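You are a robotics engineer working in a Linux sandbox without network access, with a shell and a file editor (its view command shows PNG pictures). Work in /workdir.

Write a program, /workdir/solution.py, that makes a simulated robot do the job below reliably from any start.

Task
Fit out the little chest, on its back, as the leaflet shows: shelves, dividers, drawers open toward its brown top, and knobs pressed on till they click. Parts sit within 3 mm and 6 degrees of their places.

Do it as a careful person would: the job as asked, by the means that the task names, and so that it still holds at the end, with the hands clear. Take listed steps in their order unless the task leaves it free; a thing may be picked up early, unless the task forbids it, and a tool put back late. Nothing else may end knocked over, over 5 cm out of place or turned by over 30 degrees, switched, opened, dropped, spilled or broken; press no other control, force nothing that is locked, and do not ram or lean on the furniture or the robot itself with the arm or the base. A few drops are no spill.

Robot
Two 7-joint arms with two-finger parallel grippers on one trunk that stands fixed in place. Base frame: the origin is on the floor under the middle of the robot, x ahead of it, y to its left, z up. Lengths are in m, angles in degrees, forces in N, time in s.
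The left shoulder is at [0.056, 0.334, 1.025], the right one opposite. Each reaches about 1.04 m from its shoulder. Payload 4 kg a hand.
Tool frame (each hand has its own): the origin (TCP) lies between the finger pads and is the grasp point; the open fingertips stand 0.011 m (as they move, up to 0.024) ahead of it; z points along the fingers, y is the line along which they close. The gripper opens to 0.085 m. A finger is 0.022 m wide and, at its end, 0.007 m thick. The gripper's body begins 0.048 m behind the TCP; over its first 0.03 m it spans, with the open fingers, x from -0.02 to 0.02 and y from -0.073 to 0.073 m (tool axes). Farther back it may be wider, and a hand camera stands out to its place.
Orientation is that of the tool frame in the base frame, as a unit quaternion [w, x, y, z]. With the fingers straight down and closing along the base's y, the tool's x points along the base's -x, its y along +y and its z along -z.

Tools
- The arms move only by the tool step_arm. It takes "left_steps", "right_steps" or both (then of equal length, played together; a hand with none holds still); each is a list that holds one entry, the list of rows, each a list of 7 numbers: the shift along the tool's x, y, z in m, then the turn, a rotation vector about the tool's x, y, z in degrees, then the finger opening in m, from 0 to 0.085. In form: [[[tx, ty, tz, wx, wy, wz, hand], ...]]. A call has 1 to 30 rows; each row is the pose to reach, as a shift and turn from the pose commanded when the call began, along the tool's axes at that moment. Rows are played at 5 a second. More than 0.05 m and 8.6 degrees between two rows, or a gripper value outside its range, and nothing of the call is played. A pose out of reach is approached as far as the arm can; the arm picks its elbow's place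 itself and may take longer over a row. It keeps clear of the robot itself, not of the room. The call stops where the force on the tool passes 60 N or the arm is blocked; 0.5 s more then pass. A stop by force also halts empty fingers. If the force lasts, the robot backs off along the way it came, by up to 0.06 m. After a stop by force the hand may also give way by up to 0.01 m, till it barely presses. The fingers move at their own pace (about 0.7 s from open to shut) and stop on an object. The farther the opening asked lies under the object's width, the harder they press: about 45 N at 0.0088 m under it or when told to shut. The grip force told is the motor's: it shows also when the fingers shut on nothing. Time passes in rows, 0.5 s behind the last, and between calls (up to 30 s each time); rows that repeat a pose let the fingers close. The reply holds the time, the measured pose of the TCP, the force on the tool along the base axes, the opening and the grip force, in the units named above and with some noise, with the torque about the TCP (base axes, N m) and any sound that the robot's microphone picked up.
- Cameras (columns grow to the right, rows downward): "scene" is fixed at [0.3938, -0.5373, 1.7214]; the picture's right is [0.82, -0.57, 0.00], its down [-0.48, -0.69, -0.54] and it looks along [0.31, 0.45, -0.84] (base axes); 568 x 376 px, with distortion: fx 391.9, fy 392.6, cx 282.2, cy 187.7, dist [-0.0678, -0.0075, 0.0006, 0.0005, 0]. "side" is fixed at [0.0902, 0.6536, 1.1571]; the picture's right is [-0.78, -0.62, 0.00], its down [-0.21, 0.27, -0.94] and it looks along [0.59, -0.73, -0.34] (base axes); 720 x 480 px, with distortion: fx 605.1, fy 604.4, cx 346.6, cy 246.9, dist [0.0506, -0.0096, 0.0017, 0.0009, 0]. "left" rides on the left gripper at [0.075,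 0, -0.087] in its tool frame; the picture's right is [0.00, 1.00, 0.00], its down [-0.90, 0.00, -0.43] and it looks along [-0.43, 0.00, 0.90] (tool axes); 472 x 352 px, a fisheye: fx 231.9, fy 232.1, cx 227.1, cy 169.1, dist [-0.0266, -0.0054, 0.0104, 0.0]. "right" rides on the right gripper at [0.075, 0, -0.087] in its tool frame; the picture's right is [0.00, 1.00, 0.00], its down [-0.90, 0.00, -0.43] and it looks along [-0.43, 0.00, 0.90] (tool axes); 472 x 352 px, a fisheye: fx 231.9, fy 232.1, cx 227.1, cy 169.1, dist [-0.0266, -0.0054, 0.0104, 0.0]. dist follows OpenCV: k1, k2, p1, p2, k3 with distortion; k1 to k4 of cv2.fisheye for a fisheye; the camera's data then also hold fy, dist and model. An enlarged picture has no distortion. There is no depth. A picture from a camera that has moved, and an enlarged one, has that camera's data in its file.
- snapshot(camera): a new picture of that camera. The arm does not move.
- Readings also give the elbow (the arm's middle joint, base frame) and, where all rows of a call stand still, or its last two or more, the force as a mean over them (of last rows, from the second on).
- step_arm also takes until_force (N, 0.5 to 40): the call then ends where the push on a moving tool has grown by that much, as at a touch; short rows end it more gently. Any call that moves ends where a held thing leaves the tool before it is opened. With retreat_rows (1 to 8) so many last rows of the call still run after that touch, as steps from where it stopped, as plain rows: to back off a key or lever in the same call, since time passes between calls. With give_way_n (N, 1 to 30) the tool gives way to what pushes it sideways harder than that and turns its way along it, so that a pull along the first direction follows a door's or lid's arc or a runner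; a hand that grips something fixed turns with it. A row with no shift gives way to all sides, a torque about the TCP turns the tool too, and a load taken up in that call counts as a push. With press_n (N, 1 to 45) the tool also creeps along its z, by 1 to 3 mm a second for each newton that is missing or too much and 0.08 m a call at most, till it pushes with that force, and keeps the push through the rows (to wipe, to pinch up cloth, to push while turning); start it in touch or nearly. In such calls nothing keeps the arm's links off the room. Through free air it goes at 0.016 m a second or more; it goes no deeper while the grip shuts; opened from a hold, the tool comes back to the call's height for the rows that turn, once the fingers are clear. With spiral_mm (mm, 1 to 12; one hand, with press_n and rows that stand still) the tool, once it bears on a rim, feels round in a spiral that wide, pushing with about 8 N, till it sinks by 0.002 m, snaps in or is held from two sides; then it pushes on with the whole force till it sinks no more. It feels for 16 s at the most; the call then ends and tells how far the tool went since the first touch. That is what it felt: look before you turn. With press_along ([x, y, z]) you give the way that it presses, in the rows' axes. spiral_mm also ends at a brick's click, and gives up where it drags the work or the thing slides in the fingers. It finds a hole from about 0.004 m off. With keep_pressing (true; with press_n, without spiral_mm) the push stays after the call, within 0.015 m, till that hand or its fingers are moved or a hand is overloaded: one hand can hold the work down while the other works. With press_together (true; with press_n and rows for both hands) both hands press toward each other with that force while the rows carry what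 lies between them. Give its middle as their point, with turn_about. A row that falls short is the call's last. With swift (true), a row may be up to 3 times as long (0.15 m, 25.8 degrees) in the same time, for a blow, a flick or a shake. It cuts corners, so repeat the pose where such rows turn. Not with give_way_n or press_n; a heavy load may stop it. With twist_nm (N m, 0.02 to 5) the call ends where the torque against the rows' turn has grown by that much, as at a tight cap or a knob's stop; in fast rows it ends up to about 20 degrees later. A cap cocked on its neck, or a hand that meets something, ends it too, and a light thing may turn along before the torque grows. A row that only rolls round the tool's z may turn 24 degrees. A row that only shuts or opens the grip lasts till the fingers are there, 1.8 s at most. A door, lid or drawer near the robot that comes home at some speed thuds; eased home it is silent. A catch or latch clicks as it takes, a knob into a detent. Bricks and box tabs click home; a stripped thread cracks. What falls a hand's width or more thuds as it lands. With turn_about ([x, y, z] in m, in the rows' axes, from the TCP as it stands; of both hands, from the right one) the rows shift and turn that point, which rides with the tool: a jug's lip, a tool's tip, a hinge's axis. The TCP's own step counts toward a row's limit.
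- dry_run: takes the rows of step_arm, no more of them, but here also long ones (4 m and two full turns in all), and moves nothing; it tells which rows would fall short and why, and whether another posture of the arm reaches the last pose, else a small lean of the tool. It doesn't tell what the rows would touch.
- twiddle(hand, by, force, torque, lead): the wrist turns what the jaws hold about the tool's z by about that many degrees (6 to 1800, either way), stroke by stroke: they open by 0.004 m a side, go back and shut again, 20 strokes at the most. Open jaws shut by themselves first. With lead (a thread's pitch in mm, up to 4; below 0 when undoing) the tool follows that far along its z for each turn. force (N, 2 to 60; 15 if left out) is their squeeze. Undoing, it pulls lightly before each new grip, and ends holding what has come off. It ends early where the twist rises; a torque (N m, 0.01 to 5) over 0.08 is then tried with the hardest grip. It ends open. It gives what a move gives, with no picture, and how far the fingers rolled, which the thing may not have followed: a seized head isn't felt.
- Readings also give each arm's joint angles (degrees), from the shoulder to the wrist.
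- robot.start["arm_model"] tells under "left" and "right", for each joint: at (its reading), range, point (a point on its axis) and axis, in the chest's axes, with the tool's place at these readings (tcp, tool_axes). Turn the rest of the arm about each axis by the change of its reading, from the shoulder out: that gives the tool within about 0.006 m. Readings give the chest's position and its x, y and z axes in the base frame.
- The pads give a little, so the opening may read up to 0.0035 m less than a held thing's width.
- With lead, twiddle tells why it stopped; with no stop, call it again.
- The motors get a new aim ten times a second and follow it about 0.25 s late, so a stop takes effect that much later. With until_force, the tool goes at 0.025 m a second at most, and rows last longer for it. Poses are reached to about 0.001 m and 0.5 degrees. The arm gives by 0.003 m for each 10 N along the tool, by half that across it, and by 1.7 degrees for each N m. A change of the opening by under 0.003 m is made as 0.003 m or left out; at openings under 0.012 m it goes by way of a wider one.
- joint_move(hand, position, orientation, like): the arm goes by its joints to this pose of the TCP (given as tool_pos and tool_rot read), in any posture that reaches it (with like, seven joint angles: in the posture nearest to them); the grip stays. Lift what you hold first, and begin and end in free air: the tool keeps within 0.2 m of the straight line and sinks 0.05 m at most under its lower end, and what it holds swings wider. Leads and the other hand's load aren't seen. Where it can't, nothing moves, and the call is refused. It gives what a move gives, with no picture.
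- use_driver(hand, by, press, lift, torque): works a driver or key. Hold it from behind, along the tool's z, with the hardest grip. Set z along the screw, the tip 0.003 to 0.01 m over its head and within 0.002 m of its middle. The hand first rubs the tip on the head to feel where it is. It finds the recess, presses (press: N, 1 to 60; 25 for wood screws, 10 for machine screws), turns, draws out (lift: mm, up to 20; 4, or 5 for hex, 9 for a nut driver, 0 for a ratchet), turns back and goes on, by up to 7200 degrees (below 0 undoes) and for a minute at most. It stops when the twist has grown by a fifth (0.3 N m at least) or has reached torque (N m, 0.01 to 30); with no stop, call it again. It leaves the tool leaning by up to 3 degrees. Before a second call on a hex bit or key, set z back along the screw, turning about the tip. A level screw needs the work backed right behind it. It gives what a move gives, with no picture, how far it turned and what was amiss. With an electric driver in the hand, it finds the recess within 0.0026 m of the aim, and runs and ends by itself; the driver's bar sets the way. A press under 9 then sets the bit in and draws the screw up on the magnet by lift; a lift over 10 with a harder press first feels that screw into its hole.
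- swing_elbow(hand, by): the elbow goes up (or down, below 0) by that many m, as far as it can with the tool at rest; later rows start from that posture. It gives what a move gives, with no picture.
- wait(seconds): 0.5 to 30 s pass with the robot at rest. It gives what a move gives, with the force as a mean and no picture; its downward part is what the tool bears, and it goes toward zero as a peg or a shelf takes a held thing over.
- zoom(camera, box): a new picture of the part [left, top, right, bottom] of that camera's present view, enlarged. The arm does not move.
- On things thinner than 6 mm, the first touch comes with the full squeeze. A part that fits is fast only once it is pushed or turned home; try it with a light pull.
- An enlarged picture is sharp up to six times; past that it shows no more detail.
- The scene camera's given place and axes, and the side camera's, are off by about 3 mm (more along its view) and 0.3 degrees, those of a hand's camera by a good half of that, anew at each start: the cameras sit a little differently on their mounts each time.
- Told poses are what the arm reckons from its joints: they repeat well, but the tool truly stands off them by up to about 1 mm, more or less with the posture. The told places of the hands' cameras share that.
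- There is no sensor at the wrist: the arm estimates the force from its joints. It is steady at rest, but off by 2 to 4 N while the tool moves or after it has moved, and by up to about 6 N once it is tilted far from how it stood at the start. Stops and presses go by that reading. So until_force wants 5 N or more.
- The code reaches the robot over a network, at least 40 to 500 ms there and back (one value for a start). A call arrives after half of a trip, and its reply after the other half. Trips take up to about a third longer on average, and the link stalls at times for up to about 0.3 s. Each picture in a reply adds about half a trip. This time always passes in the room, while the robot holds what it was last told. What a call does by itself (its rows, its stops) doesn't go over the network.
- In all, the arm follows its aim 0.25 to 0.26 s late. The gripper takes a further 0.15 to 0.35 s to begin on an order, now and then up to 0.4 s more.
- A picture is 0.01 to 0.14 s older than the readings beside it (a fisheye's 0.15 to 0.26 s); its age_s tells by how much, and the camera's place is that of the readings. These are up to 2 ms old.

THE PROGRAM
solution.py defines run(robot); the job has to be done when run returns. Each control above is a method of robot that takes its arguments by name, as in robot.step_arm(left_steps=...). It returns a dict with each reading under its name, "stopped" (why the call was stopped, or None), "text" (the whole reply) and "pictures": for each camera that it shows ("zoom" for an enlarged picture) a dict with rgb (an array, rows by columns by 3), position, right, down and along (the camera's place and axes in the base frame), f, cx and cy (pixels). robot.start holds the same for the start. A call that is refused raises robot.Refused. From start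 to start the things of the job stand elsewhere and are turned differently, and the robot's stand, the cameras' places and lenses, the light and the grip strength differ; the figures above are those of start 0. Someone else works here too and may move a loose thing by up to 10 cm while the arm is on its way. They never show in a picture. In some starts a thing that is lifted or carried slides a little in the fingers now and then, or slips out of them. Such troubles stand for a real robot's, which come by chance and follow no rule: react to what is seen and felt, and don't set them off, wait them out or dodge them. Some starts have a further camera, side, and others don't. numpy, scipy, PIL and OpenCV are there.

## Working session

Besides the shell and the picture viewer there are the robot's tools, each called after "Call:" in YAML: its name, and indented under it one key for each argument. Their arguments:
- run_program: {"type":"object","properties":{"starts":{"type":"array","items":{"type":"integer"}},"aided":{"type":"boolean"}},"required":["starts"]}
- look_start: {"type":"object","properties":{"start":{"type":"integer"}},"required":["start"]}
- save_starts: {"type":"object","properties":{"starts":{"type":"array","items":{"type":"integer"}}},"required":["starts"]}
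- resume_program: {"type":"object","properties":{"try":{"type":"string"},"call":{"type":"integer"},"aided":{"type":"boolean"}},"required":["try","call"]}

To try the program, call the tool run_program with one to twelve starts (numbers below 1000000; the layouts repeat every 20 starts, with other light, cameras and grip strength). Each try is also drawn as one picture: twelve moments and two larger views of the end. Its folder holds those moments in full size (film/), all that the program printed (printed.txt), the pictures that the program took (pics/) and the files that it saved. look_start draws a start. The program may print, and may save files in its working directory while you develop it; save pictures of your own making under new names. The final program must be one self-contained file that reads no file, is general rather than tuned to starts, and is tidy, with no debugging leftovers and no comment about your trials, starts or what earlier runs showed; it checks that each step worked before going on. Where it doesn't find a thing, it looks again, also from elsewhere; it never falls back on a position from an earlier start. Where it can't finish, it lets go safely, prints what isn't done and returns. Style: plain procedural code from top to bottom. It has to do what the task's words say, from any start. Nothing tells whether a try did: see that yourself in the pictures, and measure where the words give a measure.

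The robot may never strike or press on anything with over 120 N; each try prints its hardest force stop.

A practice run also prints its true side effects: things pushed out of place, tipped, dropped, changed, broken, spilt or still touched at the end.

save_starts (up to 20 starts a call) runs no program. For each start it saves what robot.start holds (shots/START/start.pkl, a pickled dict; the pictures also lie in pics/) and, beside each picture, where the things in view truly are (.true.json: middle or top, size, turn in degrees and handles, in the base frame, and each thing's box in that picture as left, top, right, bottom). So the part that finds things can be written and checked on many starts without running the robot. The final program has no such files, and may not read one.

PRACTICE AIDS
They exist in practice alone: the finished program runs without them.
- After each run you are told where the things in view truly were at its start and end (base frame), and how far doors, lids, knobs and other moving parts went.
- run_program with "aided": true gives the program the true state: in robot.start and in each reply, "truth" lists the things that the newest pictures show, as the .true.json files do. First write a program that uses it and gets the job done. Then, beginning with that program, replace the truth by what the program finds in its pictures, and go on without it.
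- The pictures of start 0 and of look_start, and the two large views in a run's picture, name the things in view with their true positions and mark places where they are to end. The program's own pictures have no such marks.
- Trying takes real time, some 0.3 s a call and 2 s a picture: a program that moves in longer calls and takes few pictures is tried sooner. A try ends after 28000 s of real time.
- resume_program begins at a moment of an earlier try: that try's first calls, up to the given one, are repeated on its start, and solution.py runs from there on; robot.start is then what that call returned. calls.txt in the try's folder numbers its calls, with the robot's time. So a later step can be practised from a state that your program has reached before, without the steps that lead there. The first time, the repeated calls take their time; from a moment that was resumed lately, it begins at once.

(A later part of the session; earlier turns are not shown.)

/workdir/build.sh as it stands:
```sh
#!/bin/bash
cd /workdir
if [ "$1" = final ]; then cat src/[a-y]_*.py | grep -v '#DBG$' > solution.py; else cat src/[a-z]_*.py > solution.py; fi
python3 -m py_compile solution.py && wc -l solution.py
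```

```bash
cd /workdir && sed -n '/^def heed/,/^def move/p' solution.py | head -40; grep -A6 "hold knob" runs/022_start4223/log.txt | head -16 | cut -c1-260
```

```text
def heed(reply):
    """Keep a move's readings, after the fingers have shut if a load slipped out; True if the move was stopped."""
    S.clicked |= any(sound in reply["text"] for sound in ("snap", "click"))
    S.reading = S.robot.wait(seconds=1) if "left the tool" in (reply["stopped"] or "") else reply
    log_reply(reply)  #DBG
    return bool(reply["stopped"])


def play(hand, poses, opening=None, touching=False, **options):
    """Move the tool through the poses; False if the arm was stopped on the way."""
    if opening is not None:
        S.opening[hand] = float(np.clip(opening, 0, FULL_OPEN))
    for first in range(0, len(poses), 30):
        steps = inverse(S.aim[hand]) @ np.array(poses[first:first + 30])
        rows = np.c_[steps[:, :3, 3], turn_of(steps[:, :3, :3]), np.full(len(steps), S.opening[hand])]
        stopped = heed(S.robot.step_arm(**{hand + "_steps": [rows.tolist()]}, **options))
        aim = poses[first:first + 30][-1]
        if not stopped and not touching and apart(aim, tool(hand))[0] > 0.0013:
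            S.reading = S.robot.wait(seconds=0.5)
            CALLS[0] += 1  #DBG
        distance, angle = apart(aim, tool(hand))
        log_move(hand, aim, len(rows), touching, options)  #DBG
        if stopped:
            S.aim[hand] = tool(hand)
            return False
        if touching:
            S.aim[hand] = aim
        else:
            S.aim[hand] = between(aim, tool(hand), 0.35 if distance < 0.0016 and angle < 0.8 else 1.0)
            if distance > 0.01 or angle > 5:
                return False
    return True


def move(hand, goal, opening=None, step=0.04, rest=0, **options):
[372  598.3 c131.1]    hold knob backing 0.69 (0.81 -0.49 -1.13 | 0.01 0.61 0.00)
[372  598.3 c131.2]    host purple backing 0.86 [0.2 0.4 0.7]
[373  601.1 c131.2]    . r n8 [ 0.531 -0.046  0.877] err [ 0.1  0.1 -0.1] 0.2 F [-0.2, -0.2, -0.3] M [-0.01, -0.06, 0.17] w18.0 q [0, 75, 9, 64, 65] ey-0.17 T  
[373  601.1 c131.2]    peck [0. 0. 0.] reached [-0.1   0.15 -0.07  0.14  0.17 -0.08]
[374  603.7 c131.2]    . r n10 [ 0.531 -0.046  0.872] err [0.5 0.1 7.5] 0.2 F [-2.7, 0.5, 11.4] M [-0.26, -0.08, 0.22] w18.0 q [0, 75, 9, 64, 65] ey-0.17 T {'until_force': 16} ['heard: snap']
[375  605.4 c131.2]    . r n1 [ 0.531 -0.046  0.872] err [ 0.4 -0.   7.5] 0.2 F [-1.3, 1.6, 0.5] M [-0.21, -0.1, 0.22] w25.2 q [0, 75, 9, 64, 65] ey-0.17 T  
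[376  607.2 c131.2]    . r n6 [ 0.531 -0.046  0.9  ] err [ 0.1 -0.1  0.1] 0.2 F [-0.2, -0.8, -2.3] M [-0.08, -0.06, -0.05] w25.2 q [-1, 73, 9, 67, 65] ey-0.17   
--
[395  634.8 c138.2]    hold knob backing 0.65 (-1.00 0.73 -0.38 | 0.04 0.66 -0.00)
[395  634.8 c138.2]    host red backing 0.82 [-0.1  0.1  0.1]
[396  640.9 c138.3]    . r n8 [0.629 0.006 0.877] err [-0.  -0.2 -0.1] 0.1 F [0.5, -0.6, -0.2] M [0.06, -0.01, 0.27] w18.0 q [-1, 45, 0, 77, -75] ey-0.16 T  
[396  640.9 c138.3]    peck [0. 0. 0.] reached [-0.17  0.16 -0.14 -0.1   0.1   0.02]
[397  643.5 c138.3]    . r n10 [0.63  0.007 0.872] err [0.7 0.4 8.4] 0.6 F [-2.5, -1.5, 10.0] M [0.05, -0.29, 0.21] w18.0 q [-1, 46, 0, 76, -75] ey-0.16 T {'until_force': 16} ['heard: snap']
[398  645.2 c138.3]    . r n1 [0.63  0.006 0.872] err [0.7 0.1 7.6] 0.6 F [-0.8, -1.2, 0.3] M [0.15, -0.14, 0.2] w25.2 q [-1, 46, 0, 76, -75] ey-0.16 T  
[399  647.0 c138.3]    . r n6 [0.629 0.007 0.899] err [-0.1  0.4  0.5] 0.3 F [0.1, -0.3, -2.3] M [0.01, -0.06, -0.01] w25.2 q [-1, 42, 0, 80, -75] ey-0.16   
--
```

```bash
cd /workdir && for d in runs/022_*; do echo -n "$(grep -c 'heard: snap' $d/log.txt) "; done; echo; grep -ho "heard: [a-z ,]*" runs/022_*/log.txt | sort | uniq -c; ./build.sh final && md5sum solution.py && diff solution_final_v14.py solution.py; grep -nE "DBG|log\(|open\(|pickle|DROP" solution.py; awk 'length>130' solution.py | wc -l
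```

```text
6 6 6 6 6 6 6 6 6 6 
     60 heard: snap
2154 solution.py
30c285f8431850ae9c579381dd51df06  solution.py
1751a1752,1758
> def slipped(hand, expected, slides, angles):
>     """The poses that the load would have if it had slid along the pads and swung between them."""
>     load = S.load[hand]
>     pinch = inverse(load.hold) @ frame((fingertip(load.width) - 0.007) * Z)
>     return expected @ pinch @ frame(slides[:, None], about(Y, angles)).reshape(-1, 4, 4) @ inverse(pinch)
> 
> 
1762,1764c1769
<         pinch = frame((fingertip(load.width) - 0.007) * Z)
<         slips = frame(slides[:, None], about(Y, np.arange(-90, 90.1, step))).reshape(-1, 4, 4)
<         poses = T @ pinch @ slips @ inverse(pinch) @ load.hold
---
>         poses = slipped(hand, expected, slides, np.arange(-90, 90.1, step))
1766,1767c1771,1776
<         starts = [expected] + sift(looks, poses, views, 0.002, None, 40 if load.part.kind == "knob" else 10, 0.002)
<         slid = max((fit(looks, start, views, spread, blockers) for start in starts), key=lambda found: found[1])
---
>         starts = [expected] + sift(looks, poses, views, 0.002, None, 20 if load.part.kind == "knob" else 10, 0.002)
>         if load.part.kind == "knob":
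>             offsets = np.arange(-0.006, 0.0061, 0.003)
>             starts += list(slipped(hand, expected, grid(offsets, [0], offsets), np.array([0, -20, 20])))
>         fits = [fit(looks, start, views, spread, blockers) for start in starts]
>         slid = max(fits, key=lambda found: found[1] - 5 * apart(found[0], expected)[0])
761:        across, down = (cv2.Sobel(np.log(shades(view) + 40), -1, k, 1 - k, scale=0.125) for k in (1, 0))
1183:        light.append(np.log(shades(view)[row, column].mean(1) + 10))
1
```

Call:
run_program:
  starts: [4240,4241,4242,4244,4246,4253,4255,4256,4257,4259]

```text
start 4240: the program ran to its end; ended at 1021 s after 646 calls; force stops 0; side effects: none; picture: runs/023_start4240/film.png
truly, at the start (base frame, m): chest shelf middle [0.765, 0.245, 0.794], turned -90.0 degrees; chest shelf middle [0.815, 0.245, 0.794], turned -90.0 degrees; chest divider middle [0.69, 0.235, 0.797], turned -90.0 degrees; chest divider middle [0.69, 0.19, 0.797], turned -90.0 degrees; chest divider middle [0.69, 0.145, 0.797], turned -90.0 degrees; red little drawer middle [0.723, -0.48, 0.794], turned 156.0 degrees; yellow little drawer middle [0.572, 0.156, 0.803], turned -87.0 degrees; blue little drawer middle [0.715, -0.17, 0.803], turned 0.0 degrees; green little drawer middle [0.689, -0.301, 0.803], turned -5.0 degrees; pink little drawer middle [0.62, -0.185, 0.803], turned -90.0 degrees; purple little drawer middle [0.934, -0.196, 0.794], turned -116.0 degrees; drawer knob middle [0.578, -0.333, 0.778], turned -101.0 degrees; drawer knob middle [0.563, -0.267, 0.778], turned -178.0 degrees; drawer knob middle [0.733, 0.299, 0.778], turned 171.0 degrees; drawer knob middle [0.675, 0.367, 0.778], turned 45.0 degrees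; drawer knob middle [0.629, 0.342, 0.778], turned 25.0 degrees
truly, at the end (base frame, m): chest shelf middle [0.656, 0.0, 0.806], turned -90.0 degrees; chest shelf middle [0.705, 0.0, 0.806], turned -90.0 degrees; chest divider middle [0.729, -0.028, 0.803], turned -90.0 degrees; chest divider middle [0.729, 0.028, 0.803], turned -90.0 degrees; chest divider middle [0.681, 0.0, 0.803], turned -90.0 degrees; red little drawer middle [0.73, 0.056, 0.815], turned -90.0 degrees; yellow little drawer middle [0.73, 0.0, 0.815], turned -90.0 degrees; blue little drawer middle [0.73, -0.055, 0.815], turned -90.0 degrees; green little drawer middle [0.681, 0.042, 0.815], turned -90.0 degrees; pink little drawer middle [0.681, -0.041, 0.815], turned -90.0 degrees; purple little drawer middle [0.632, 0.001, 0.815], turned -90.0 degrees; drawer knob middle [0.632, 0.001, 0.851], turned 6.0 degrees; drawer knob middle [0.681, -0.041, 0.851], turned 110.0 degrees; drawer knob middle [0.73, 0.0, 0.851], turned -172.0 degrees; drawer knob middle [0.73, -0.055, 0.851], turned -14.0 degrees; drawer knob middle [0.73, 0.056, 0.851], turned -2.0 degrees
The chest is fitted out.

start 4241: the program ran to its end; ended at 1122 s after 555 calls; force stops 0; side effects: none; picture: runs/023_start4241/film.png
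truly, at the start (base frame, m): chest shelf middle [0.765, 0.195, 0.794], turned -90.0 degrees; chest shelf middle [0.815, 0.195, 0.794], turned -90.0 degrees; chest divider middle [0.69, 0.185, 0.797], turned -90.0 degrees; chest divider middle [0.69, 0.14, 0.797], turned -90.0 degrees; chest divider middle [0.69, 0.095, 0.797], turned -90.0 degrees; red little drawer middle [0.745, -0.329, 0.803], turned -78.0 degrees; yellow little drawer middle [0.656, 0.346, 0.803], turned 35.0 degrees; blue little drawer middle [0.715, -0.22, 0.803], turned 0.0 degrees; green little drawer middle [0.686, -0.423, 0.803], turned -145.0 degrees; pink little drawer middle [0.62, -0.235, 0.803], turned -90.0 degrees; purple little drawer middle [0.873, -0.268, 0.801], turned 50.0 degrees; drawer knob middle [0.768, -0.424, 0.778], turned 163.0 degrees; drawer knob middle [0.595, -0.366, 0.778], turned -155.0 degrees; drawer knob middle [0.731, 0.343, 0.778], turned -173.0 degrees; drawer knob middle [0.55, 0.196, 0.778], turned -23.0 degrees; drawer knob middle [0.675, 0.228, 0.778], turned -94.0 degrees
truly, at the end (base frame, m): chest shelf middle [0.656, -0.05, 0.806], turned -90.0 degrees; chest shelf middle [0.705, -0.05, 0.806], turned -90.0 degrees; chest divider middle [0.73, -0.077, 0.803], turned -90.0 degrees; chest divider middle [0.73, -0.021, 0.803], turned -90.0 degrees; chest divider middle [0.681, -0.05, 0.803], turned -90.0 degrees; red little drawer middle [0.73, 0.006, 0.815], turned -90.0 degrees; yellow little drawer middle [0.73, -0.049, 0.815], turned -90.0 degrees; blue little drawer middle [0.73, -0.105, 0.815], turned -90.0 degrees; green little drawer middle [0.68, -0.007, 0.815], turned -90.0 degrees; pink little drawer middle [0.681, -0.091, 0.815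], turned -90.0 degrees; purple little drawer middle [0.632, -0.048, 0.815], turned -90.0 degrees; drawer knob middle [0.681, -0.091, 0.851], turned 103.0 degrees; drawer knob middle [0.632, -0.048, 0.851], turned -55.0 degrees; drawer knob middle [0.73, -0.049, 0.851], turned -171.0 degrees; drawer knob middle [0.73, -0.105, 0.851], turned -124.0 degrees; drawer knob middle [0.73, 0.006, 0.851], turned -1.0 degrees
The chest is fitted out.

start 4242: the program ran to its end; ended at 992 s after 546 calls; force stops 0; side effects: none; picture: runs/023_start4242/film.png
truly, at the start (base frame, m): chest shelf middle [0.715, 0.295, 0.794], turned -90.0 degrees; chest shelf middle [0.765, 0.295, 0.794], turned -90.0 degrees; chest divider middle [0.64, 0.285, 0.797], turned -90.0 degrees; chest divider middle [0.64, 0.24, 0.797], turned -90.0 degrees; chest divider middle [0.64, 0.195, 0.797], turned -90.0 degrees; red little drawer middle [0.665, -0.21, 0.803], turned 90.0 degrees; yellow little drawer middle [0.59, 0.393, 0.803], turned -49.0 degrees; blue little drawer middle [0.665, -0.12, 0.803], turned 0.0 degrees; green little drawer middle [0.645, -0.316, 0.803], turned 140.0 degrees; pink little drawer middle [0.509, -0.209, 0.803], turned -129.0 degrees; purple little drawer middle [0.828, -0.199, 0.799], turned -82.0 degrees; drawer knob middle [0.731, -0.308, 0.778], turned -12.0 degrees; drawer knob middle [0.598, -0.215, 0.778], turned -56.0 degrees; drawer knob middle [0.486, 0.282, 0.778], turned -146.0 degrees; drawer knob middle [0.501, 0.23, 0.778], turned -19.0 degrees; drawer knob middle [0.48, 0.324, 0.778], turned -44.0 degrees
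truly, at the end (base frame, m): chest shelf middle [0.606, 0.05, 0.806], turned -90.0 degrees; chest shelf middle [0.655, 0.05, 0.806], turned -90.0 degrees; chest divider middle [0.68, 0.022, 0.803], turned -90.0 degrees; chest divider middle [0.679, 0.078, 0.803], turned -90.0 degrees; chest divider middle [0.63, 0.05, 0.803], turned -90.0 degrees; red little drawer middle [0.68, 0.105, 0.815], turned -90.0 degrees; yellow little drawer middle [0.68, 0.05, 0.815], turned -90.0 degrees; blue little drawer middle [0.68, -0.006, 0.815], turned -90.0 degrees; green little drawer middle [0.631, 0.092, 0.815], turned -90.0 degrees; pink little drawer middle [0.631, 0.008, 0.815], turned -90.0 degrees; purple little drawer middle [0.582, 0.05, 0.815], turned -90.0 degrees; drawer knob middle [0.631, 0.008, 0.851], turned 93.0 degrees; drawer knob middle [0.582, 0.05, 0.851], turned 36.0 degrees; drawer knob middle [0.631, 0.092, 0.851], turned -52.0 degrees; drawer knob middle [0.68, 0.105, 0.851], turned 56.0 degrees; drawer knob middle [0.68, 0.05, 0.851], turned -171.0 degrees
The chest is fitted out.

start 4244: the program ran to its end; ended at 461 s after 205 calls; force stops 0; side effects: none; picture: runs/023_start4244/film.png
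truly, at the start (base frame, m): chest shelf middle [0.765, 0.245, 0.794], turned -90.0 degrees; chest shelf middle [0.815, 0.245, 0.794], turned -90.0 degrees; chest divider middle [0.69, 0.235, 0.797], turned -90.0 degrees; chest divider middle [0.69, 0.19, 0.797], turned -90.0 degrees; chest divider middle [0.69, 0.145, 0.797], turned -90.0 degrees; red little drawer middle [0.711, -0.462, 0.794], turned -103.0 degrees; yellow little drawer middle [0.748, 0.373, 0.803], turned -148.0 degrees; blue little drawer middle [0.715, -0.17, 0.803], turned 0.0 degrees; green little drawer middle [0.793, -0.292, 0.803], turned -46.0 degrees; pink little drawer middle [0.62, -0.185, 0.803], turned -90.0 degrees; purple little drawer middle [0.866, -0.146, 0.802], turned 180.0 degrees; drawer knob middle [0.75, -0.377, 0.778], turned -30.0 degrees; drawer knob middle [0.619, -0.391, 0.778], turned 151.0 degrees; drawer knob middle [0.682, 0.373, 0.778], turned -165.0 degrees; drawer knob middle [0.63, 0.296, 0.778], turned -167.0 degrees; drawer knob middle [0.529, 0.272, 0.778], turned 12.0 degrees
truly, at the end (base frame, m): chest shelf middle [0.655, 0.0, 0.806], turned -90.0 degrees; chest shelf middle [0.705, 0.0, 0.806], turned -90.0 degrees; chest divider middle [0.748, 0.124, 0.772], turned 176.0 degrees; chest divider middle [0.729, 0.028, 0.803], turned -90.0 degrees; chest divider middle [0.68, 0.0, 0.803], turned -90.0 degrees; red little drawer middle [0.711, -0.462, 0.794], turned -103.0 degrees; yellow little drawer middle [0.748, 0.373, 0.803], turned -148.0 degrees; blue little drawer middle [0.715, -0.17, 0.803], turned 0.0 degrees; green little drawer middle [0.793, -0.292, 0.803], turned -46.0 degrees; pink little drawer middle [0.62, -0.185, 0.803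], turned -90.0 degrees; purple little drawer middle [0.866, -0.146, 0.802], turned 180.0 degrees; drawer knob middle [0.75, -0.377, 0.778], turned -30.0 degrees; drawer knob middle [0.619, -0.391, 0.778], turned 151.0 degrees; drawer knob middle [0.682, 0.373, 0.778], turned -165.0 degrees; drawer knob middle [0.63, 0.296, 0.778], turned -167.0 degrees; drawer knob middle [0.529, 0.272, 0.778], turned 12.0 degrees
Not done: divider, red, yellow, blue, green, pink, purple, knob, knob, knob, knob, knob, knob

start 4246: the program ran to its end; ended at 1060 s after 566 calls; force stops 0; side effects: none; picture: runs/023_start4246/film.png
truly, at the start (base frame, m): chest shelf middle [0.665, 0.245, 0.794], turned -90.0 degrees; chest shelf middle [0.715, 0.245, 0.794], turned -90.0 degrees; chest divider middle [0.59, 0.235, 0.797], turned -90.0 degrees; chest divider middle [0.59, 0.19, 0.797], turned -90.0 degrees; chest divider middle [0.59, 0.145, 0.797], turned -90.0 degrees; red little drawer middle [0.582, -0.285, 0.803], turned -32.0 degrees; yellow little drawer middle [0.642, 0.384, 0.803], turned 31.0 degrees; blue little drawer middle [0.615, -0.17, 0.803], turned 0.0 degrees; green little drawer middle [0.705, -0.37, 0.803], turned -67.0 degrees; pink little drawer middle [0.52, -0.185, 0.803], turned -90.0 degrees; purple little drawer middle [0.735, -0.193, 0.803], turned -100.0 degrees; drawer knob middle [0.443, -0.293, 0.778], turned -106.0 degrees; drawer knob middle [0.665, -0.293, 0.778], turned -63.0 degrees; drawer knob middle [0.489, 0.249, 0.778], turned 112.0 degrees; drawer knob middle [0.584, 0.399, 0.778], turned -48.0 degrees; drawer knob middle [0.561, 0.293, 0.778], turned -96.0 degrees
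truly, at the end (base frame, m): chest shelf middle [0.556, 0.0, 0.806], turned -90.0 degrees; chest shelf middle [0.605, 0.0, 0.806], turned 90.0 degrees; chest divider middle [0.629, -0.028, 0.803], turned -90.0 degrees; chest divider middle [0.58, 0.0, 0.803], turned -90.0 degrees; chest divider middle [0.63, 0.028, 0.803], turned -90.0 degrees; red little drawer middle [0.629, 0.056, 0.815], turned -90.0 degrees; yellow little drawer middle [0.63, 0.001, 0.815], turned -90.0 degrees; blue little drawer middle [0.63, -0.056, 0.815], turned -90.0 degrees; green little drawer middle [0.58, 0.043, 0.815], turned -90.0 degrees; pink little drawer middle [0.581, -0.042, 0.815], turned -90.0 degrees; purple little drawer middle [0.531, 0.001, 0.815], turned -90.0 degrees; drawer knob middle [0.531, 0.001, 0.851], turned -14.0 degrees; drawer knob middle [0.58, 0.043, 0.851], turned 59.0 degrees; drawer knob middle [0.63, 0.001, 0.851], turned 171.0 degrees; drawer knob middle [0.63, -0.056, 0.851], turned -13.0 degrees; drawer knob middle [0.629, 0.056, 0.851], turned -40.0 degrees
The chest is fitted out.

start 4253: the program ran to its end; ended at 811 s after 512 calls; force stops 0; side effects: none; picture: runs/023_start4253/film.png
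truly, at the start (base frame, m): chest shelf middle [0.665, 0.145, 0.794], turned -90.0 degrees; chest shelf middle [0.715, 0.145, 0.794], turned -90.0 degrees; chest divider middle [0.59, 0.135, 0.797], turned -90.0 degrees; chest divider middle [0.59, 0.09, 0.797], turned -90.0 degrees; chest divider middle [0.59, 0.045, 0.797], turned -90.0 degrees; red little drawer middle [0.474, -0.507, 0.803], turned 104.0 degrees; yellow little drawer middle [0.551, 0.195, 0.803], turned -96.0 degrees; blue little drawer middle [0.615, -0.27, 0.803], turned 0.0 degrees; green little drawer middle [0.632, -0.439, 0.803], turned -112.0 degrees; pink little drawer middle [0.52, -0.285, 0.803], turned -90.0 degrees; purple little drawer middle [0.79, -0.279, 0.8], turned -172.0 degrees; drawer knob middle [0.478, -0.435, 0.778], turned -134.0 degrees; drawer knob middle [0.54, -0.492, 0.778], turned 28.0 degrees; drawer knob middle [0.485, 0.032, 0.778], turned -81.0 degrees; drawer knob middle [0.543, 0.272, 0.778], turned -32.0 degrees; drawer knob middle [0.497, 0.281, 0.778], turned -91.0 degrees
truly, at the end (base frame, m): chest shelf middle [0.556, -0.101, 0.806], turned -90.0 degrees; chest shelf middle [0.605, -0.1, 0.806], turned -90.0 degrees; chest divider middle [0.629, -0.128, 0.803], turned -90.0 degrees; chest divider middle [0.629, -0.072, 0.803], turned -90.0 degrees; chest divider middle [0.581, -0.1, 0.803], turned -90.0 degrees; red little drawer middle [0.63, -0.044, 0.815], turned -90.0 degrees; yellow little drawer middle [0.63, -0.099, 0.815], turned -90.0 degrees; blue little drawer middle [0.629, -0.155, 0.815], turned -90.0 degrees; green little drawer middle [0.58, -0.058, 0.815], turned -89.0 degrees; pink little drawer middle [0.581, -0.142, 0.815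], turned -90.0 degrees; purple little drawer middle [0.531, -0.1, 0.815], turned -90.0 degrees; drawer knob middle [0.63, -0.044, 0.851], turned -168.0 degrees; drawer knob middle [0.629, -0.155, 0.851], turned -13.0 degrees; drawer knob middle [0.531, -0.1, 0.851], turned -139.0 degrees; drawer knob middle [0.63, -0.099, 0.851], turned -168.0 degrees; drawer knob middle [0.581, -0.142, 0.851], turned 2.0 degrees
The chest is fitted out.

start 4255: the program ran to its end; ended at 905 s after 522 calls; force stops 0; side effects: none; picture: runs/023_start4255/film.png
truly, at the start (base frame, m): chest shelf middle [0.715, 0.195, 0.794], turned -90.0 degrees; chest shelf middle [0.765, 0.195, 0.794], turned -90.0 degrees; chest divider middle [0.64, 0.185, 0.797], turned -90.0 degrees; chest divider middle [0.64, 0.14, 0.797], turned -90.0 degrees; chest divider middle [0.64, 0.095, 0.797], turned -90.0 degrees; red little drawer middle [0.756, -0.427, 0.803], turned 51.0 degrees; yellow little drawer middle [0.658, 0.332, 0.803], turned 0.0 degrees; blue little drawer middle [0.665, -0.22, 0.803], turned 0.0 degrees; green little drawer middle [0.632, -0.336, 0.803], turned -166.0 degrees; pink little drawer middle [0.57, -0.235, 0.803], turned -90.0 degrees; purple little drawer middle [0.853, -0.25, 0.799], turned -139.0 degrees; drawer knob middle [0.512, -0.409, 0.778], turned -109.0 degrees; drawer knob middle [0.563, -0.484, 0.769], turned -53.0 degrees; drawer knob middle [0.514, 0.211, 0.778], turned 166.0 degrees; drawer knob middle [0.684, 0.269, 0.778], turned -40.0 degrees; drawer knob middle [0.692, 0.085, 0.778], turned 118.0 degrees
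truly, at the end (base frame, m): chest shelf middle [0.606, -0.05, 0.806], turned -90.0 degrees; chest shelf middle [0.655, -0.05, 0.806], turned -90.0 degrees; chest divider middle [0.679, -0.078, 0.803], turned -90.0 degrees; chest divider middle [0.68, -0.022, 0.803], turned -90.0 degrees; chest divider middle [0.63, -0.05, 0.803], turned -90.0 degrees; red little drawer middle [0.68, 0.006, 0.815], turned -90.0 degrees; yellow little drawer middle [0.68, -0.049, 0.815], turned -90.0 degrees; blue little drawer middle [0.68, -0.105, 0.815], turned -90.0 degrees; green little drawer middle [0.631, -0.008, 0.815], turned -90.0 degrees; pink little drawer middle [0.631, -0.092, 0.815], turned -90.0 degrees; purple little drawer middle [0.581, -0.049, 0.815], turned -90.0 degrees; drawer knob middle [0.68, -0.105, 0.851], turned -166.0 degrees; drawer knob middle [0.581, -0.049, 0.851], turned 140.0 degrees; drawer knob middle [0.68, 0.006, 0.851], turned 46.0 degrees; drawer knob middle [0.68, -0.049, 0.851], turned -41.0 degrees; drawer knob middle [0.631, -0.092, 0.851], turned 140.0 degrees
The chest is fitted out.

start 4256: the program ran to its end; ended at 1106 s after 556 calls; force stops 0; side effects: none; picture: runs/023_start4256/film.png
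truly, at the start (base frame, m): chest shelf middle [0.665, 0.145, 0.794], turned -90.0 degrees; chest shelf middle [0.715, 0.145, 0.794], turned -90.0 degrees; chest divider middle [0.59, 0.135, 0.797], turned -90.0 degrees; chest divider middle [0.59, 0.09, 0.797], turned -90.0 degrees; chest divider middle [0.59, 0.045, 0.797], turned -90.0 degrees; red little drawer middle [0.57, -0.585, 0.781], turned -14.0 degrees; yellow little drawer middle [0.496, 0.243, 0.803], turned -48.0 degrees; blue little drawer middle [0.615, -0.27, 0.803], turned 0.0 degrees; green little drawer middle [0.446, -0.498, 0.803], turned -28.0 degrees; pink little drawer middle [0.52, -0.285, 0.803], turned -90.0 degrees; purple little drawer middle [0.752, -0.353, 0.803], turned -118.0 degrees; drawer knob middle [0.661, -0.51, 0.778], turned 67.0 degrees; drawer knob middle [0.652, -0.383, 0.778], turned 11.0 degrees; drawer knob middle [0.423, 0.178, 0.778], turned -77.0 degrees; drawer knob middle [0.617, 0.211, 0.778], turned -133.0 degrees; drawer knob middle [0.438, 0.125, 0.778], turned 118.0 degrees
truly, at the end (base frame, m): chest shelf middle [0.556, -0.1, 0.806], turned -90.0 degrees; chest shelf middle [0.605, -0.101, 0.806], turned -90.0 degrees; chest divider middle [0.63, -0.128, 0.803], turned -90.0 degrees; chest divider middle [0.63, -0.072, 0.803], turned -90.0 degrees; chest divider middle [0.58, -0.1, 0.803], turned -90.0 degrees; red little drawer middle [0.629, -0.044, 0.815], turned -90.0 degrees; yellow little drawer middle [0.629, -0.1, 0.815], turned -90.0 degrees; blue little drawer middle [0.63, -0.155, 0.815], turned -90.0 degrees; green little drawer middle [0.581, -0.058, 0.815], turned -90.0 degrees; pink little drawer middle [0.581, -0.142, 0.815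], turned -90.0 degrees; purple little drawer middle [0.531, -0.102, 0.815], turned -90.0 degrees; drawer knob middle [0.629, -0.044, 0.851], turned 34.0 degrees; drawer knob middle [0.63, -0.155, 0.851], turned -48.0 degrees; drawer knob middle [0.581, -0.058, 0.851], turned -169.0 degrees; drawer knob middle [0.629, -0.1, 0.851], turned 137.0 degrees; drawer knob middle [0.531, -0.102, 0.851], turned 41.0 degrees
The chest is fitted out.

start 4257: the program ran to its end; ended at 825 s after 522 calls; force stops 0; side effects: none; picture: runs/023_start4257/film.png
truly, at the start (base frame, m): chest shelf middle [0.715, 0.145, 0.794], turned -90.0 degrees; chest shelf middle [0.765, 0.145, 0.794], turned -90.0 degrees; chest divider middle [0.64, 0.135, 0.797], turned -90.0 degrees; chest divider middle [0.64, 0.09, 0.797], turned -90.0 degrees; chest divider middle [0.64, 0.045, 0.797], turned -90.0 degrees; red little drawer middle [0.515, -0.378, 0.803], turned -175.0 degrees; yellow little drawer middle [0.563, 0.101, 0.803], turned 67.0 degrees; blue little drawer middle [0.665, -0.27, 0.803], turned 0.0 degrees; green little drawer middle [0.672, -0.5, 0.803], turned -30.0 degrees; pink little drawer middle [0.57, -0.285, 0.803], turned -90.0 degrees; purple little drawer middle [0.781, -0.322, 0.803], turned -99.0 degrees; drawer knob middle [0.661, -0.423, 0.778], turned 180.0 degrees; drawer knob middle [0.74, -0.432, 0.778], turned 38.0 degrees; drawer knob middle [0.525, 0.258, 0.778], turned 169.0 degrees; drawer knob middle [0.589, 0.248, 0.778], turned -61.0 degrees; drawer knob middle [0.515, 0.039, 0.778], turned 12.0 degrees
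truly, at the end (base frame, m): chest shelf middle [0.606, -0.1, 0.806], turned -90.0 degrees; chest shelf middle [0.655, -0.101, 0.806], turned -90.0 degrees; chest divider middle [0.679, -0.072, 0.803], turned -90.0 degrees; chest divider middle [0.63, -0.1, 0.803], turned -90.0 degrees; chest divider middle [0.68, -0.128, 0.803], turned -90.0 degrees; red little drawer middle [0.68, -0.044, 0.815], turned -90.0 degrees; yellow little drawer middle [0.679, -0.1, 0.815], turned -90.0 degrees; blue little drawer middle [0.679, -0.155, 0.815], turned -90.0 degrees; green little drawer middle [0.63, -0.058, 0.815], turned -90.0 degrees; pink little drawer middle [0.631, -0.141, 0.815], turned -90.0 degrees; purple little drawer middle [0.581, -0.101, 0.815], turned -90.0 degrees; drawer knob middle [0.679, -0.155, 0.851], turned 115.0 degrees; drawer knob middle [0.679, -0.1, 0.851], turned 6.0 degrees; drawer knob middle [0.68, -0.044, 0.851], turned 46.0 degrees; drawer knob middle [0.631, -0.141, 0.851], turned -75.0 degrees; drawer knob middle [0.581, -0.101, 0.851], turned -18.0 degrees
The chest is fitted out.

start 4259: the program ran to its end; ended at 978 s after 546 calls; force stops 0; side effects: none; picture: runs/023_start4259/film.png
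truly, at the start (base frame, m): chest shelf middle [0.765, 0.145, 0.794], turned -90.0 degrees; chest shelf middle [0.815, 0.145, 0.794], turned -90.0 degrees; chest divider middle [0.69, 0.135, 0.797], turned -90.0 degrees; chest divider middle [0.69, 0.09, 0.797], turned -90.0 degrees; chest divider middle [0.69, 0.045, 0.797], turned -90.0 degrees; red little drawer middle [0.553, -0.38, 0.803], turned 98.0 degrees; yellow little drawer middle [0.734, 0.292, 0.803], turned -145.0 degrees; blue little drawer middle [0.715, -0.27, 0.803], turned 0.0 degrees; green little drawer middle [0.569, -0.512, 0.803], turned -86.0 degrees; pink little drawer middle [0.62, -0.285, 0.803], turned -90.0 degrees; purple little drawer middle [0.869, -0.307, 0.801], turned 26.0 degrees; drawer knob middle [0.719, -0.508, 0.778], turned 0.0 degrees; drawer knob middle [0.669, -0.38, 0.778], turned -162.0 degrees; drawer knob middle [0.541, 0.148, 0.778], turned -168.0 degrees; drawer knob middle [0.537, 0.202, 0.778], turned 101.0 degrees; drawer knob middle [0.608, 0.269, 0.778], turned -41.0 degrees
truly, at the end (base frame, m): chest shelf middle [0.656, -0.1, 0.806], turned -90.0 degrees; chest shelf middle [0.705, -0.1, 0.806], turned -90.0 degrees; chest divider middle [0.729, -0.072, 0.803], turned -90.0 degrees; chest divider middle [0.68, -0.1, 0.803], turned -90.0 degrees; chest divider middle [0.729, -0.128, 0.803], turned -90.0 degrees; red little drawer middle [0.729, -0.044, 0.815], turned -90.0 degrees; yellow little drawer middle [0.729, -0.099, 0.815], turned -90.0 degrees; blue little drawer middle [0.729, -0.155, 0.815], turned -90.0 degrees; green little drawer middle [0.68, -0.057, 0.815], turned -90.0 degrees; pink little drawer middle [0.68, -0.142, 0.815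], turned -90.0 degrees; purple little drawer middle [0.631, -0.1, 0.815], turned -90.0 degrees; drawer knob middle [0.68, -0.142, 0.851], turned -42.0 degrees; drawer knob middle [0.631, -0.1, 0.851], turned -57.0 degrees; drawer knob middle [0.729, -0.155, 0.851], turned 111.0 degrees; drawer knob middle [0.729, -0.099, 0.851], turned 7.0 degrees; drawer knob middle [0.729, -0.044, 0.851], turned 19.0 degrees
The chest is fitted out.
```

```bash
cd /workdir && python3 - <<'EOF'
import glob, os
from PIL import Image, ImageDraw
ps = sorted(glob.glob('runs/023_start4244/pics/*_zoom.png'), key=lambda p:int(os.path.basename(p).split('_')[0]))
print([os.path.basename(p)[:3] for p in ps])
ps=ps[-18:]; W=310
im=Image.new('RGB',(W*6,W*3)); dr=ImageDraw.Draw(im)
for i,p in enumerate(ps):
    q=Image.open(p).convert('RGB'); q.thumbnail((W,W)); im.paste(q,((i%6)*W,(i//6)*W)); dr.text(((i%6)*W+2,(i//6)*W+2),os.path.basename(p)[:3],fill=(255,255,0))
im.save('v/a.png')
EOF
tail -52 runs/023_start4244/calls.txt | awk '{printf "%s %s %s; ", $1,$2,substr($4,1,5)}'; sed -n '/^def look_over/,/^# ------/p' solution.py
```

```text
['007', '011', '014', '018', '021', '026', '030', '033', '037', '041', '044', '048', '053', '062', '063', '067', '068', '072', '073', '078', '083', '092', '093', '096', '097', '102', '103', '107', '112', '121', '122', '125', '126', '133', '134', '139', '143', '152', '153', '156', '157', '164', '165', '169', '174', '187', '190', '194', '198', '201', '205', '208', '212', '215', '219', '222', '226', '229', '233']
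154 274.2 step_; 155 275.4 step_; 156 277.4 joint; 157 279.0 wait; 158 281.0 step_; 159 282.9 step_; 160 286.1 joint; 161 287.1 step_; 162 287.1 zoom; 163 290.1 joint; 164 291.1 step_; 165 291.2 zoom; 166 295.0 joint; 167 296.0 step_; 168 296.0 zoom; 169 310.9 joint; 170 311.9 step_; 171 312.0 zoom; 172 323.9 joint; 173 324.9 step_; 174 325.0 zoom; 175 336.5 joint; 176 337.5 step_; 177 337.6 zoom; 178 349.7 joint; 179 350.7 step_; 180 350.8 zoom; 181 363.3 joint; 182 364.3 step_; 183 364.4 zoom; 184 377.4 joint; 185 378.3 step_; 186 378.4 zoom; 187 390.4 joint; 188 391.4 step_; 189 391.5 zoom; 190 403.1 joint; 191 404.1 step_; 192 404.2 zoom; 193 416.4 joint; 194 417.4 step_; 195 417.5 zoom; 196 429.7 joint; 197 430.7 step_; 198 430.8 zoom; 199 442.1 joint; 200 443.1 step_; 201 443.1 zoom; 202 456.6 joint; 203 457.4 step_; 204 459.8 joint; 205 460.6 step_; def look_over(hand, round_):
    """A picture of one side of the bench, from another direction in each round."""
    spot, radius, distance = ((0.02, 0.27), 0.21, 0.34) if hand == "left" else ((0.05, -0.33), 0.26, 0.39)
    slant = [(-0.1, -0.35), (-0.25, 0.3), (0.15, 0.0), (-0.4, -0.1), (0.1, 0.35)][round_ % 5]
    return look([hand], carry(S.bench, np.array([(*spot, -0.05)]))[0], radius, distance,
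                (slant[0], slant[1] * (1 if hand == "left" else -1), 1))


def new_rack(boards):
    """The rack that the boards were seen in."""
    half, middle = np.array(RACKS[boards[0].name]) / 2, np.mean([board.slot[:3, 3] for board in boards], 0)
    pose = frame((*middle[:2], ground(middle[None])[0] + RACK / 2), boards[0].slot[:3, :3])
    size = np.r_[boards[0].half[:2] + (0.0013, 0.0008), RACK / 2]
    rows = np.linspace(0.015 - half[1], half[1] - 0.015, len(boards))
    slots = [(frame(y * Y), size) for y in rows]
    bars = [box((-half[0], start, -half[2]), (half[0], end, half[2]))
            for start, end in zip(np.r_[-half[1], rows + size[1]], np.r_[rows - size[1], half[1]])]
    return SimpleNamespace(pose=pose, slots=slots, bars=bars, looks=rack_shape(half, slots))


def refit(rack, views):
    """Correct a rack's pose by the pictures."""
    spread, blockers = (0.003, 0.003, 0.0003, 0.05, 0.05, 1.5), chest_boxes(S.chest) + loose_boxes()
    pose, backing = fit(rack.looks, rack.pose, views, spread, blockers, reaches=(0.004, 0.002, 0.001, 0.0006))
    if backing > 0.45:
        rack.pose = pose


def take_stock(views, names):
    """Search the pictures for the parts with these names whose places aren't known."""
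    for name in names:
        for part in S.parts:
            if part.name == name and part.pose is None:
                pose = likeliest(part, search(part, views), views)
                if pose is None:
                    break
                part.pose, part.spot, part.adrift = squared(part, pose), pose[:3, 3], False
                if part.racked:
                    part.slot = level(pose)
        boards = [part for part in S.parts if part.name == name]
        if name not in S.racks and all(board.slot is not None for board in boards):
            S.racks[name] = new_rack(boards)
            refit(S.racks[name], views)


def inspect(part):
    """Take close looks at a part on the bench, to know its pose well and a drawer's open side; False if it isn't there."""
    size, views = np.linalg.norm(part.half), []
    for sides in ((1, -1), (1,), (-1,)):
        if part.kind != "knob" and abs(part.pose[2, 1]) < 0.7:
            across, along = part.pose[:3, 1], part.pose[:3, 0] * (0.3 if part.kind == "board" else 0)
            toward = [Z + 0.7 * s * across + t * along for s in sides for t in (-1, 1)]
        else:
            toward = about(Z, np.arange(0, 360, 30)) @ (Z + 0.65 * X)
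        view = (look(side_hands(part.spot)[:1], part.spot, size + 0.025, 0.185 + size, toward)
                or look(HANDS, part.spot, size + 0.025, 0.2 + size, toward))
        views += [view] if view else []
        flat = rested(part, part.pose)
        found = views and search(part, views, (part.spot, 0.035 + part.half[2])) + [
            settle(part, part.pose if flat is None else flat, views, flat is not None)]
        pose = likeliest(part, found, views)
        part.pose = None if pose is None else squared(part, pose)
        if pose is None:
            return False
        part.spot = pose[:3, 3]
        hollow = sum(hollowness(part, view) for view in views) if part.kind == "drawer" else 1
        if hollow < 0:
            part.pose = part.pose @ frame(R=about(Z, 180))
        if abs(hollow) > 0.08:
            return True
    part.adrift = True
    return True


def leanings(pose):
    """The poses that a divider can take in its shallow slot."""
    return turned(pose, np.multiply.outer(np.arange(-10, 11, 2), pose[:3, 0]), pose[:3, 3] - (DIVIDER[2] - SLOT) / 2 * Z)


def lodged(part, views, spot, reach):
    """Poses that a part may have if it has dropped into a free seat or into a slot of its rack, within that reach of a spot."""
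    seats = [seat.pose for seat in S.seats if seat.name == part.name and seat.part is None]
    seats = [seat for seat in seats if np.linalg.norm(seat[:2, 3] - spot[:2]) < reach]
    poses = [raised(seat, height) for seat in seats for height in np.arange(0, entry_height(part), 0.005)]
    poses += [pose for seat in seats if part.name == "divider" for pose in leanings(seat)[::2]]
    mouths = [(raised(seat, S.chest[2, 3] - seat[2, 3]), 0.025) for seat in seats if part.kind == "board"]
    if part.name in S.racks:
        rack = S.racks[part.name]
        mouths += [(raised(rack.pose @ slot, RACK / 2), RACK) for slot, _ in rack.slots]
    for mouth, depth in mouths:
        if np.linalg.norm(mouth[:2, 3] - spot[:2]) < reach:
            poses += sift(part.looks, cocked_poses(part, mouth, depth), views, 0.002, lambda T: vacant(part, T), 2, 0.005)
    return poses


def cocked_poses(part, mouth, depth):
    """Poses in which a board could stick in the mouth of a slot, down to that depth, turned in its own plane."""
    size = np.linalg.norm(part.half)
    angles = np.arange(0, 180, np.degrees(0.003 / size))
    shift, sunk, angle = grid(np.arange(-0.03, 0.031, 0.003), np.arange(0.001, depth, 0.004), angles).T
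    R = about(Y, angle)
    poses = frame(np.c_[shift, 0 * shift, np.abs(R[:, 2]) @ part.half - sunk], R)
    return np.concatenate([mouth @ frame(R=lean) @ poses for lean in IN_RACK])


def tumbled(part, pose, views):
    """The likeliest poses of a knob near a given one, with its axis pointing any way."""
    angles = grid(np.arange(0, 360, 30), np.arange(15, 180, 25))
    starts = frame(pose[:3, 3], about(Z, angles[:, 0]) @ about(Y, angles[:, 1]))
    fits = [fit(part.looks, start, views, (0.003,) * 3 + (15,) * 3, around(part), reaches=(0.003, 0.0015, 0.0008)) for start in starts]
    poses, backings = map(np.array, zip(*fits))
    return distinct(poses, backings, 4, 0.002, 180)


def pick_out(part, views, spot, radius):
    """A part's pose in three pictures of a spot's surroundings, however it lies, or None."""
    for rack in S.racks.values():
        refit(rack, views)
    slots = [(rack.pose @ T, size) for rack in S.racks.values() for T, size in rack.slots]
    hints = []
    if part.kind == "board":
        set_racked(part, True)
        upright = likeliest(part, search(part, views, (spot, radius)), views)
        if upright is not None and any(np.linalg.norm(upright[:2, 3] - slot[:2, 3]) < 0.004 for slot, _ in slots):
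            return upright
        set_racked(part, False)
        hints += [] if upright is None else [upright]
    lines = np.concatenate([skin(around(part), 0.0015, 2)] + [skin([slot], 0.0015) for slot in slots])
    for view in views:
        discount(view, around(part), lines, np.linalg.norm(spot - camera(view)[:3, 3]))
    hints += lodged(part, views, spot, radius)
    found = search(part, views, (spot, radius)) + rummage(part, views, spot, radius)
    if part.kind == "knob" and found:
        hints += tumbled(part, max(found, key=lambda f: f.backing + f.alike).pose, views)
    return likeliest(part, found + [settle(part, pose, views, False) for pose in hints], views)


def hunt(part, spot, reach):
    """Look from three sides for a part within that reach of a spot; False if it doesn't show."""
    S.rounds += 1
    part.pose, radius = None, reach + np.linalg.norm(part.half)
    ways = about(Z, np.array([-80, 0, 80]) + 25 * (S.rounds % 3 - 1)) @ (Z - 0.45 * X)
    views = [aligned(view, loose_boxes()) for way in ways if (view := look(side_hands(spot), spot, radius, 0.18 + radius, way))]
    pose = pick_out(part, views, spot, radius) if len(views) == 3 else None
    if pose is not None:
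        part.pose, part.spot, part.adrift = squared(part, pose), pose[:3, 3], not part.racked and rested(part, pose) is None
    return pose is not None


def locate(part):
    """Make sure of a loose part's pose, and look round for it if it has fallen or been moved; False if it doesn't show."""
    spot = part.spot
    for reach in (0, 0.1, 0.2, 0.1):
        if reach:
            hunt(part, spot, reach)
        if part.pose is not None and (hunt(part, part.spot, 0.015) if part.adrift else inspect(part)):
            return True
    part.spot = None
    return False


def first_located(parts):
    """The first of the parts whose pose can be made sure of, a fallen one before the others; None if there is none."""
    known = [part for part in parts if part.spot is not None]
    known.sort(key=lambda part: part.tries + part.spot[0] + part.spot[1] - 3 * (part.pose is None or part.adrift))
    return next(filter(locate, known), None)


def next_part(name):
    """A loose part of that name; if none is known, one found in wide looks or patch by patch. None if none shows."""
    loose, views = [part for part in S.parts if part.name == name and not part.placed], []
    part = first_located(loose)
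    for patch in carry(S.bench, np.c_[PATCHES, np.full(len(PATCHES), -0.035)]):
        if part is None and len(views) < 10:
            S.rounds += 2
            views += [view for hand in HANDS for k in (0, 1) if (view := look_over(hand, S.rounds + k))]
            take_stock(views, [name])
            part = first_located(loose)
        if part is None and hunt(loose[0], patch, 0.13):
            part = first_located(loose)
    return part


# ---------------------------------------------------------------- choosing how to hold a part
```

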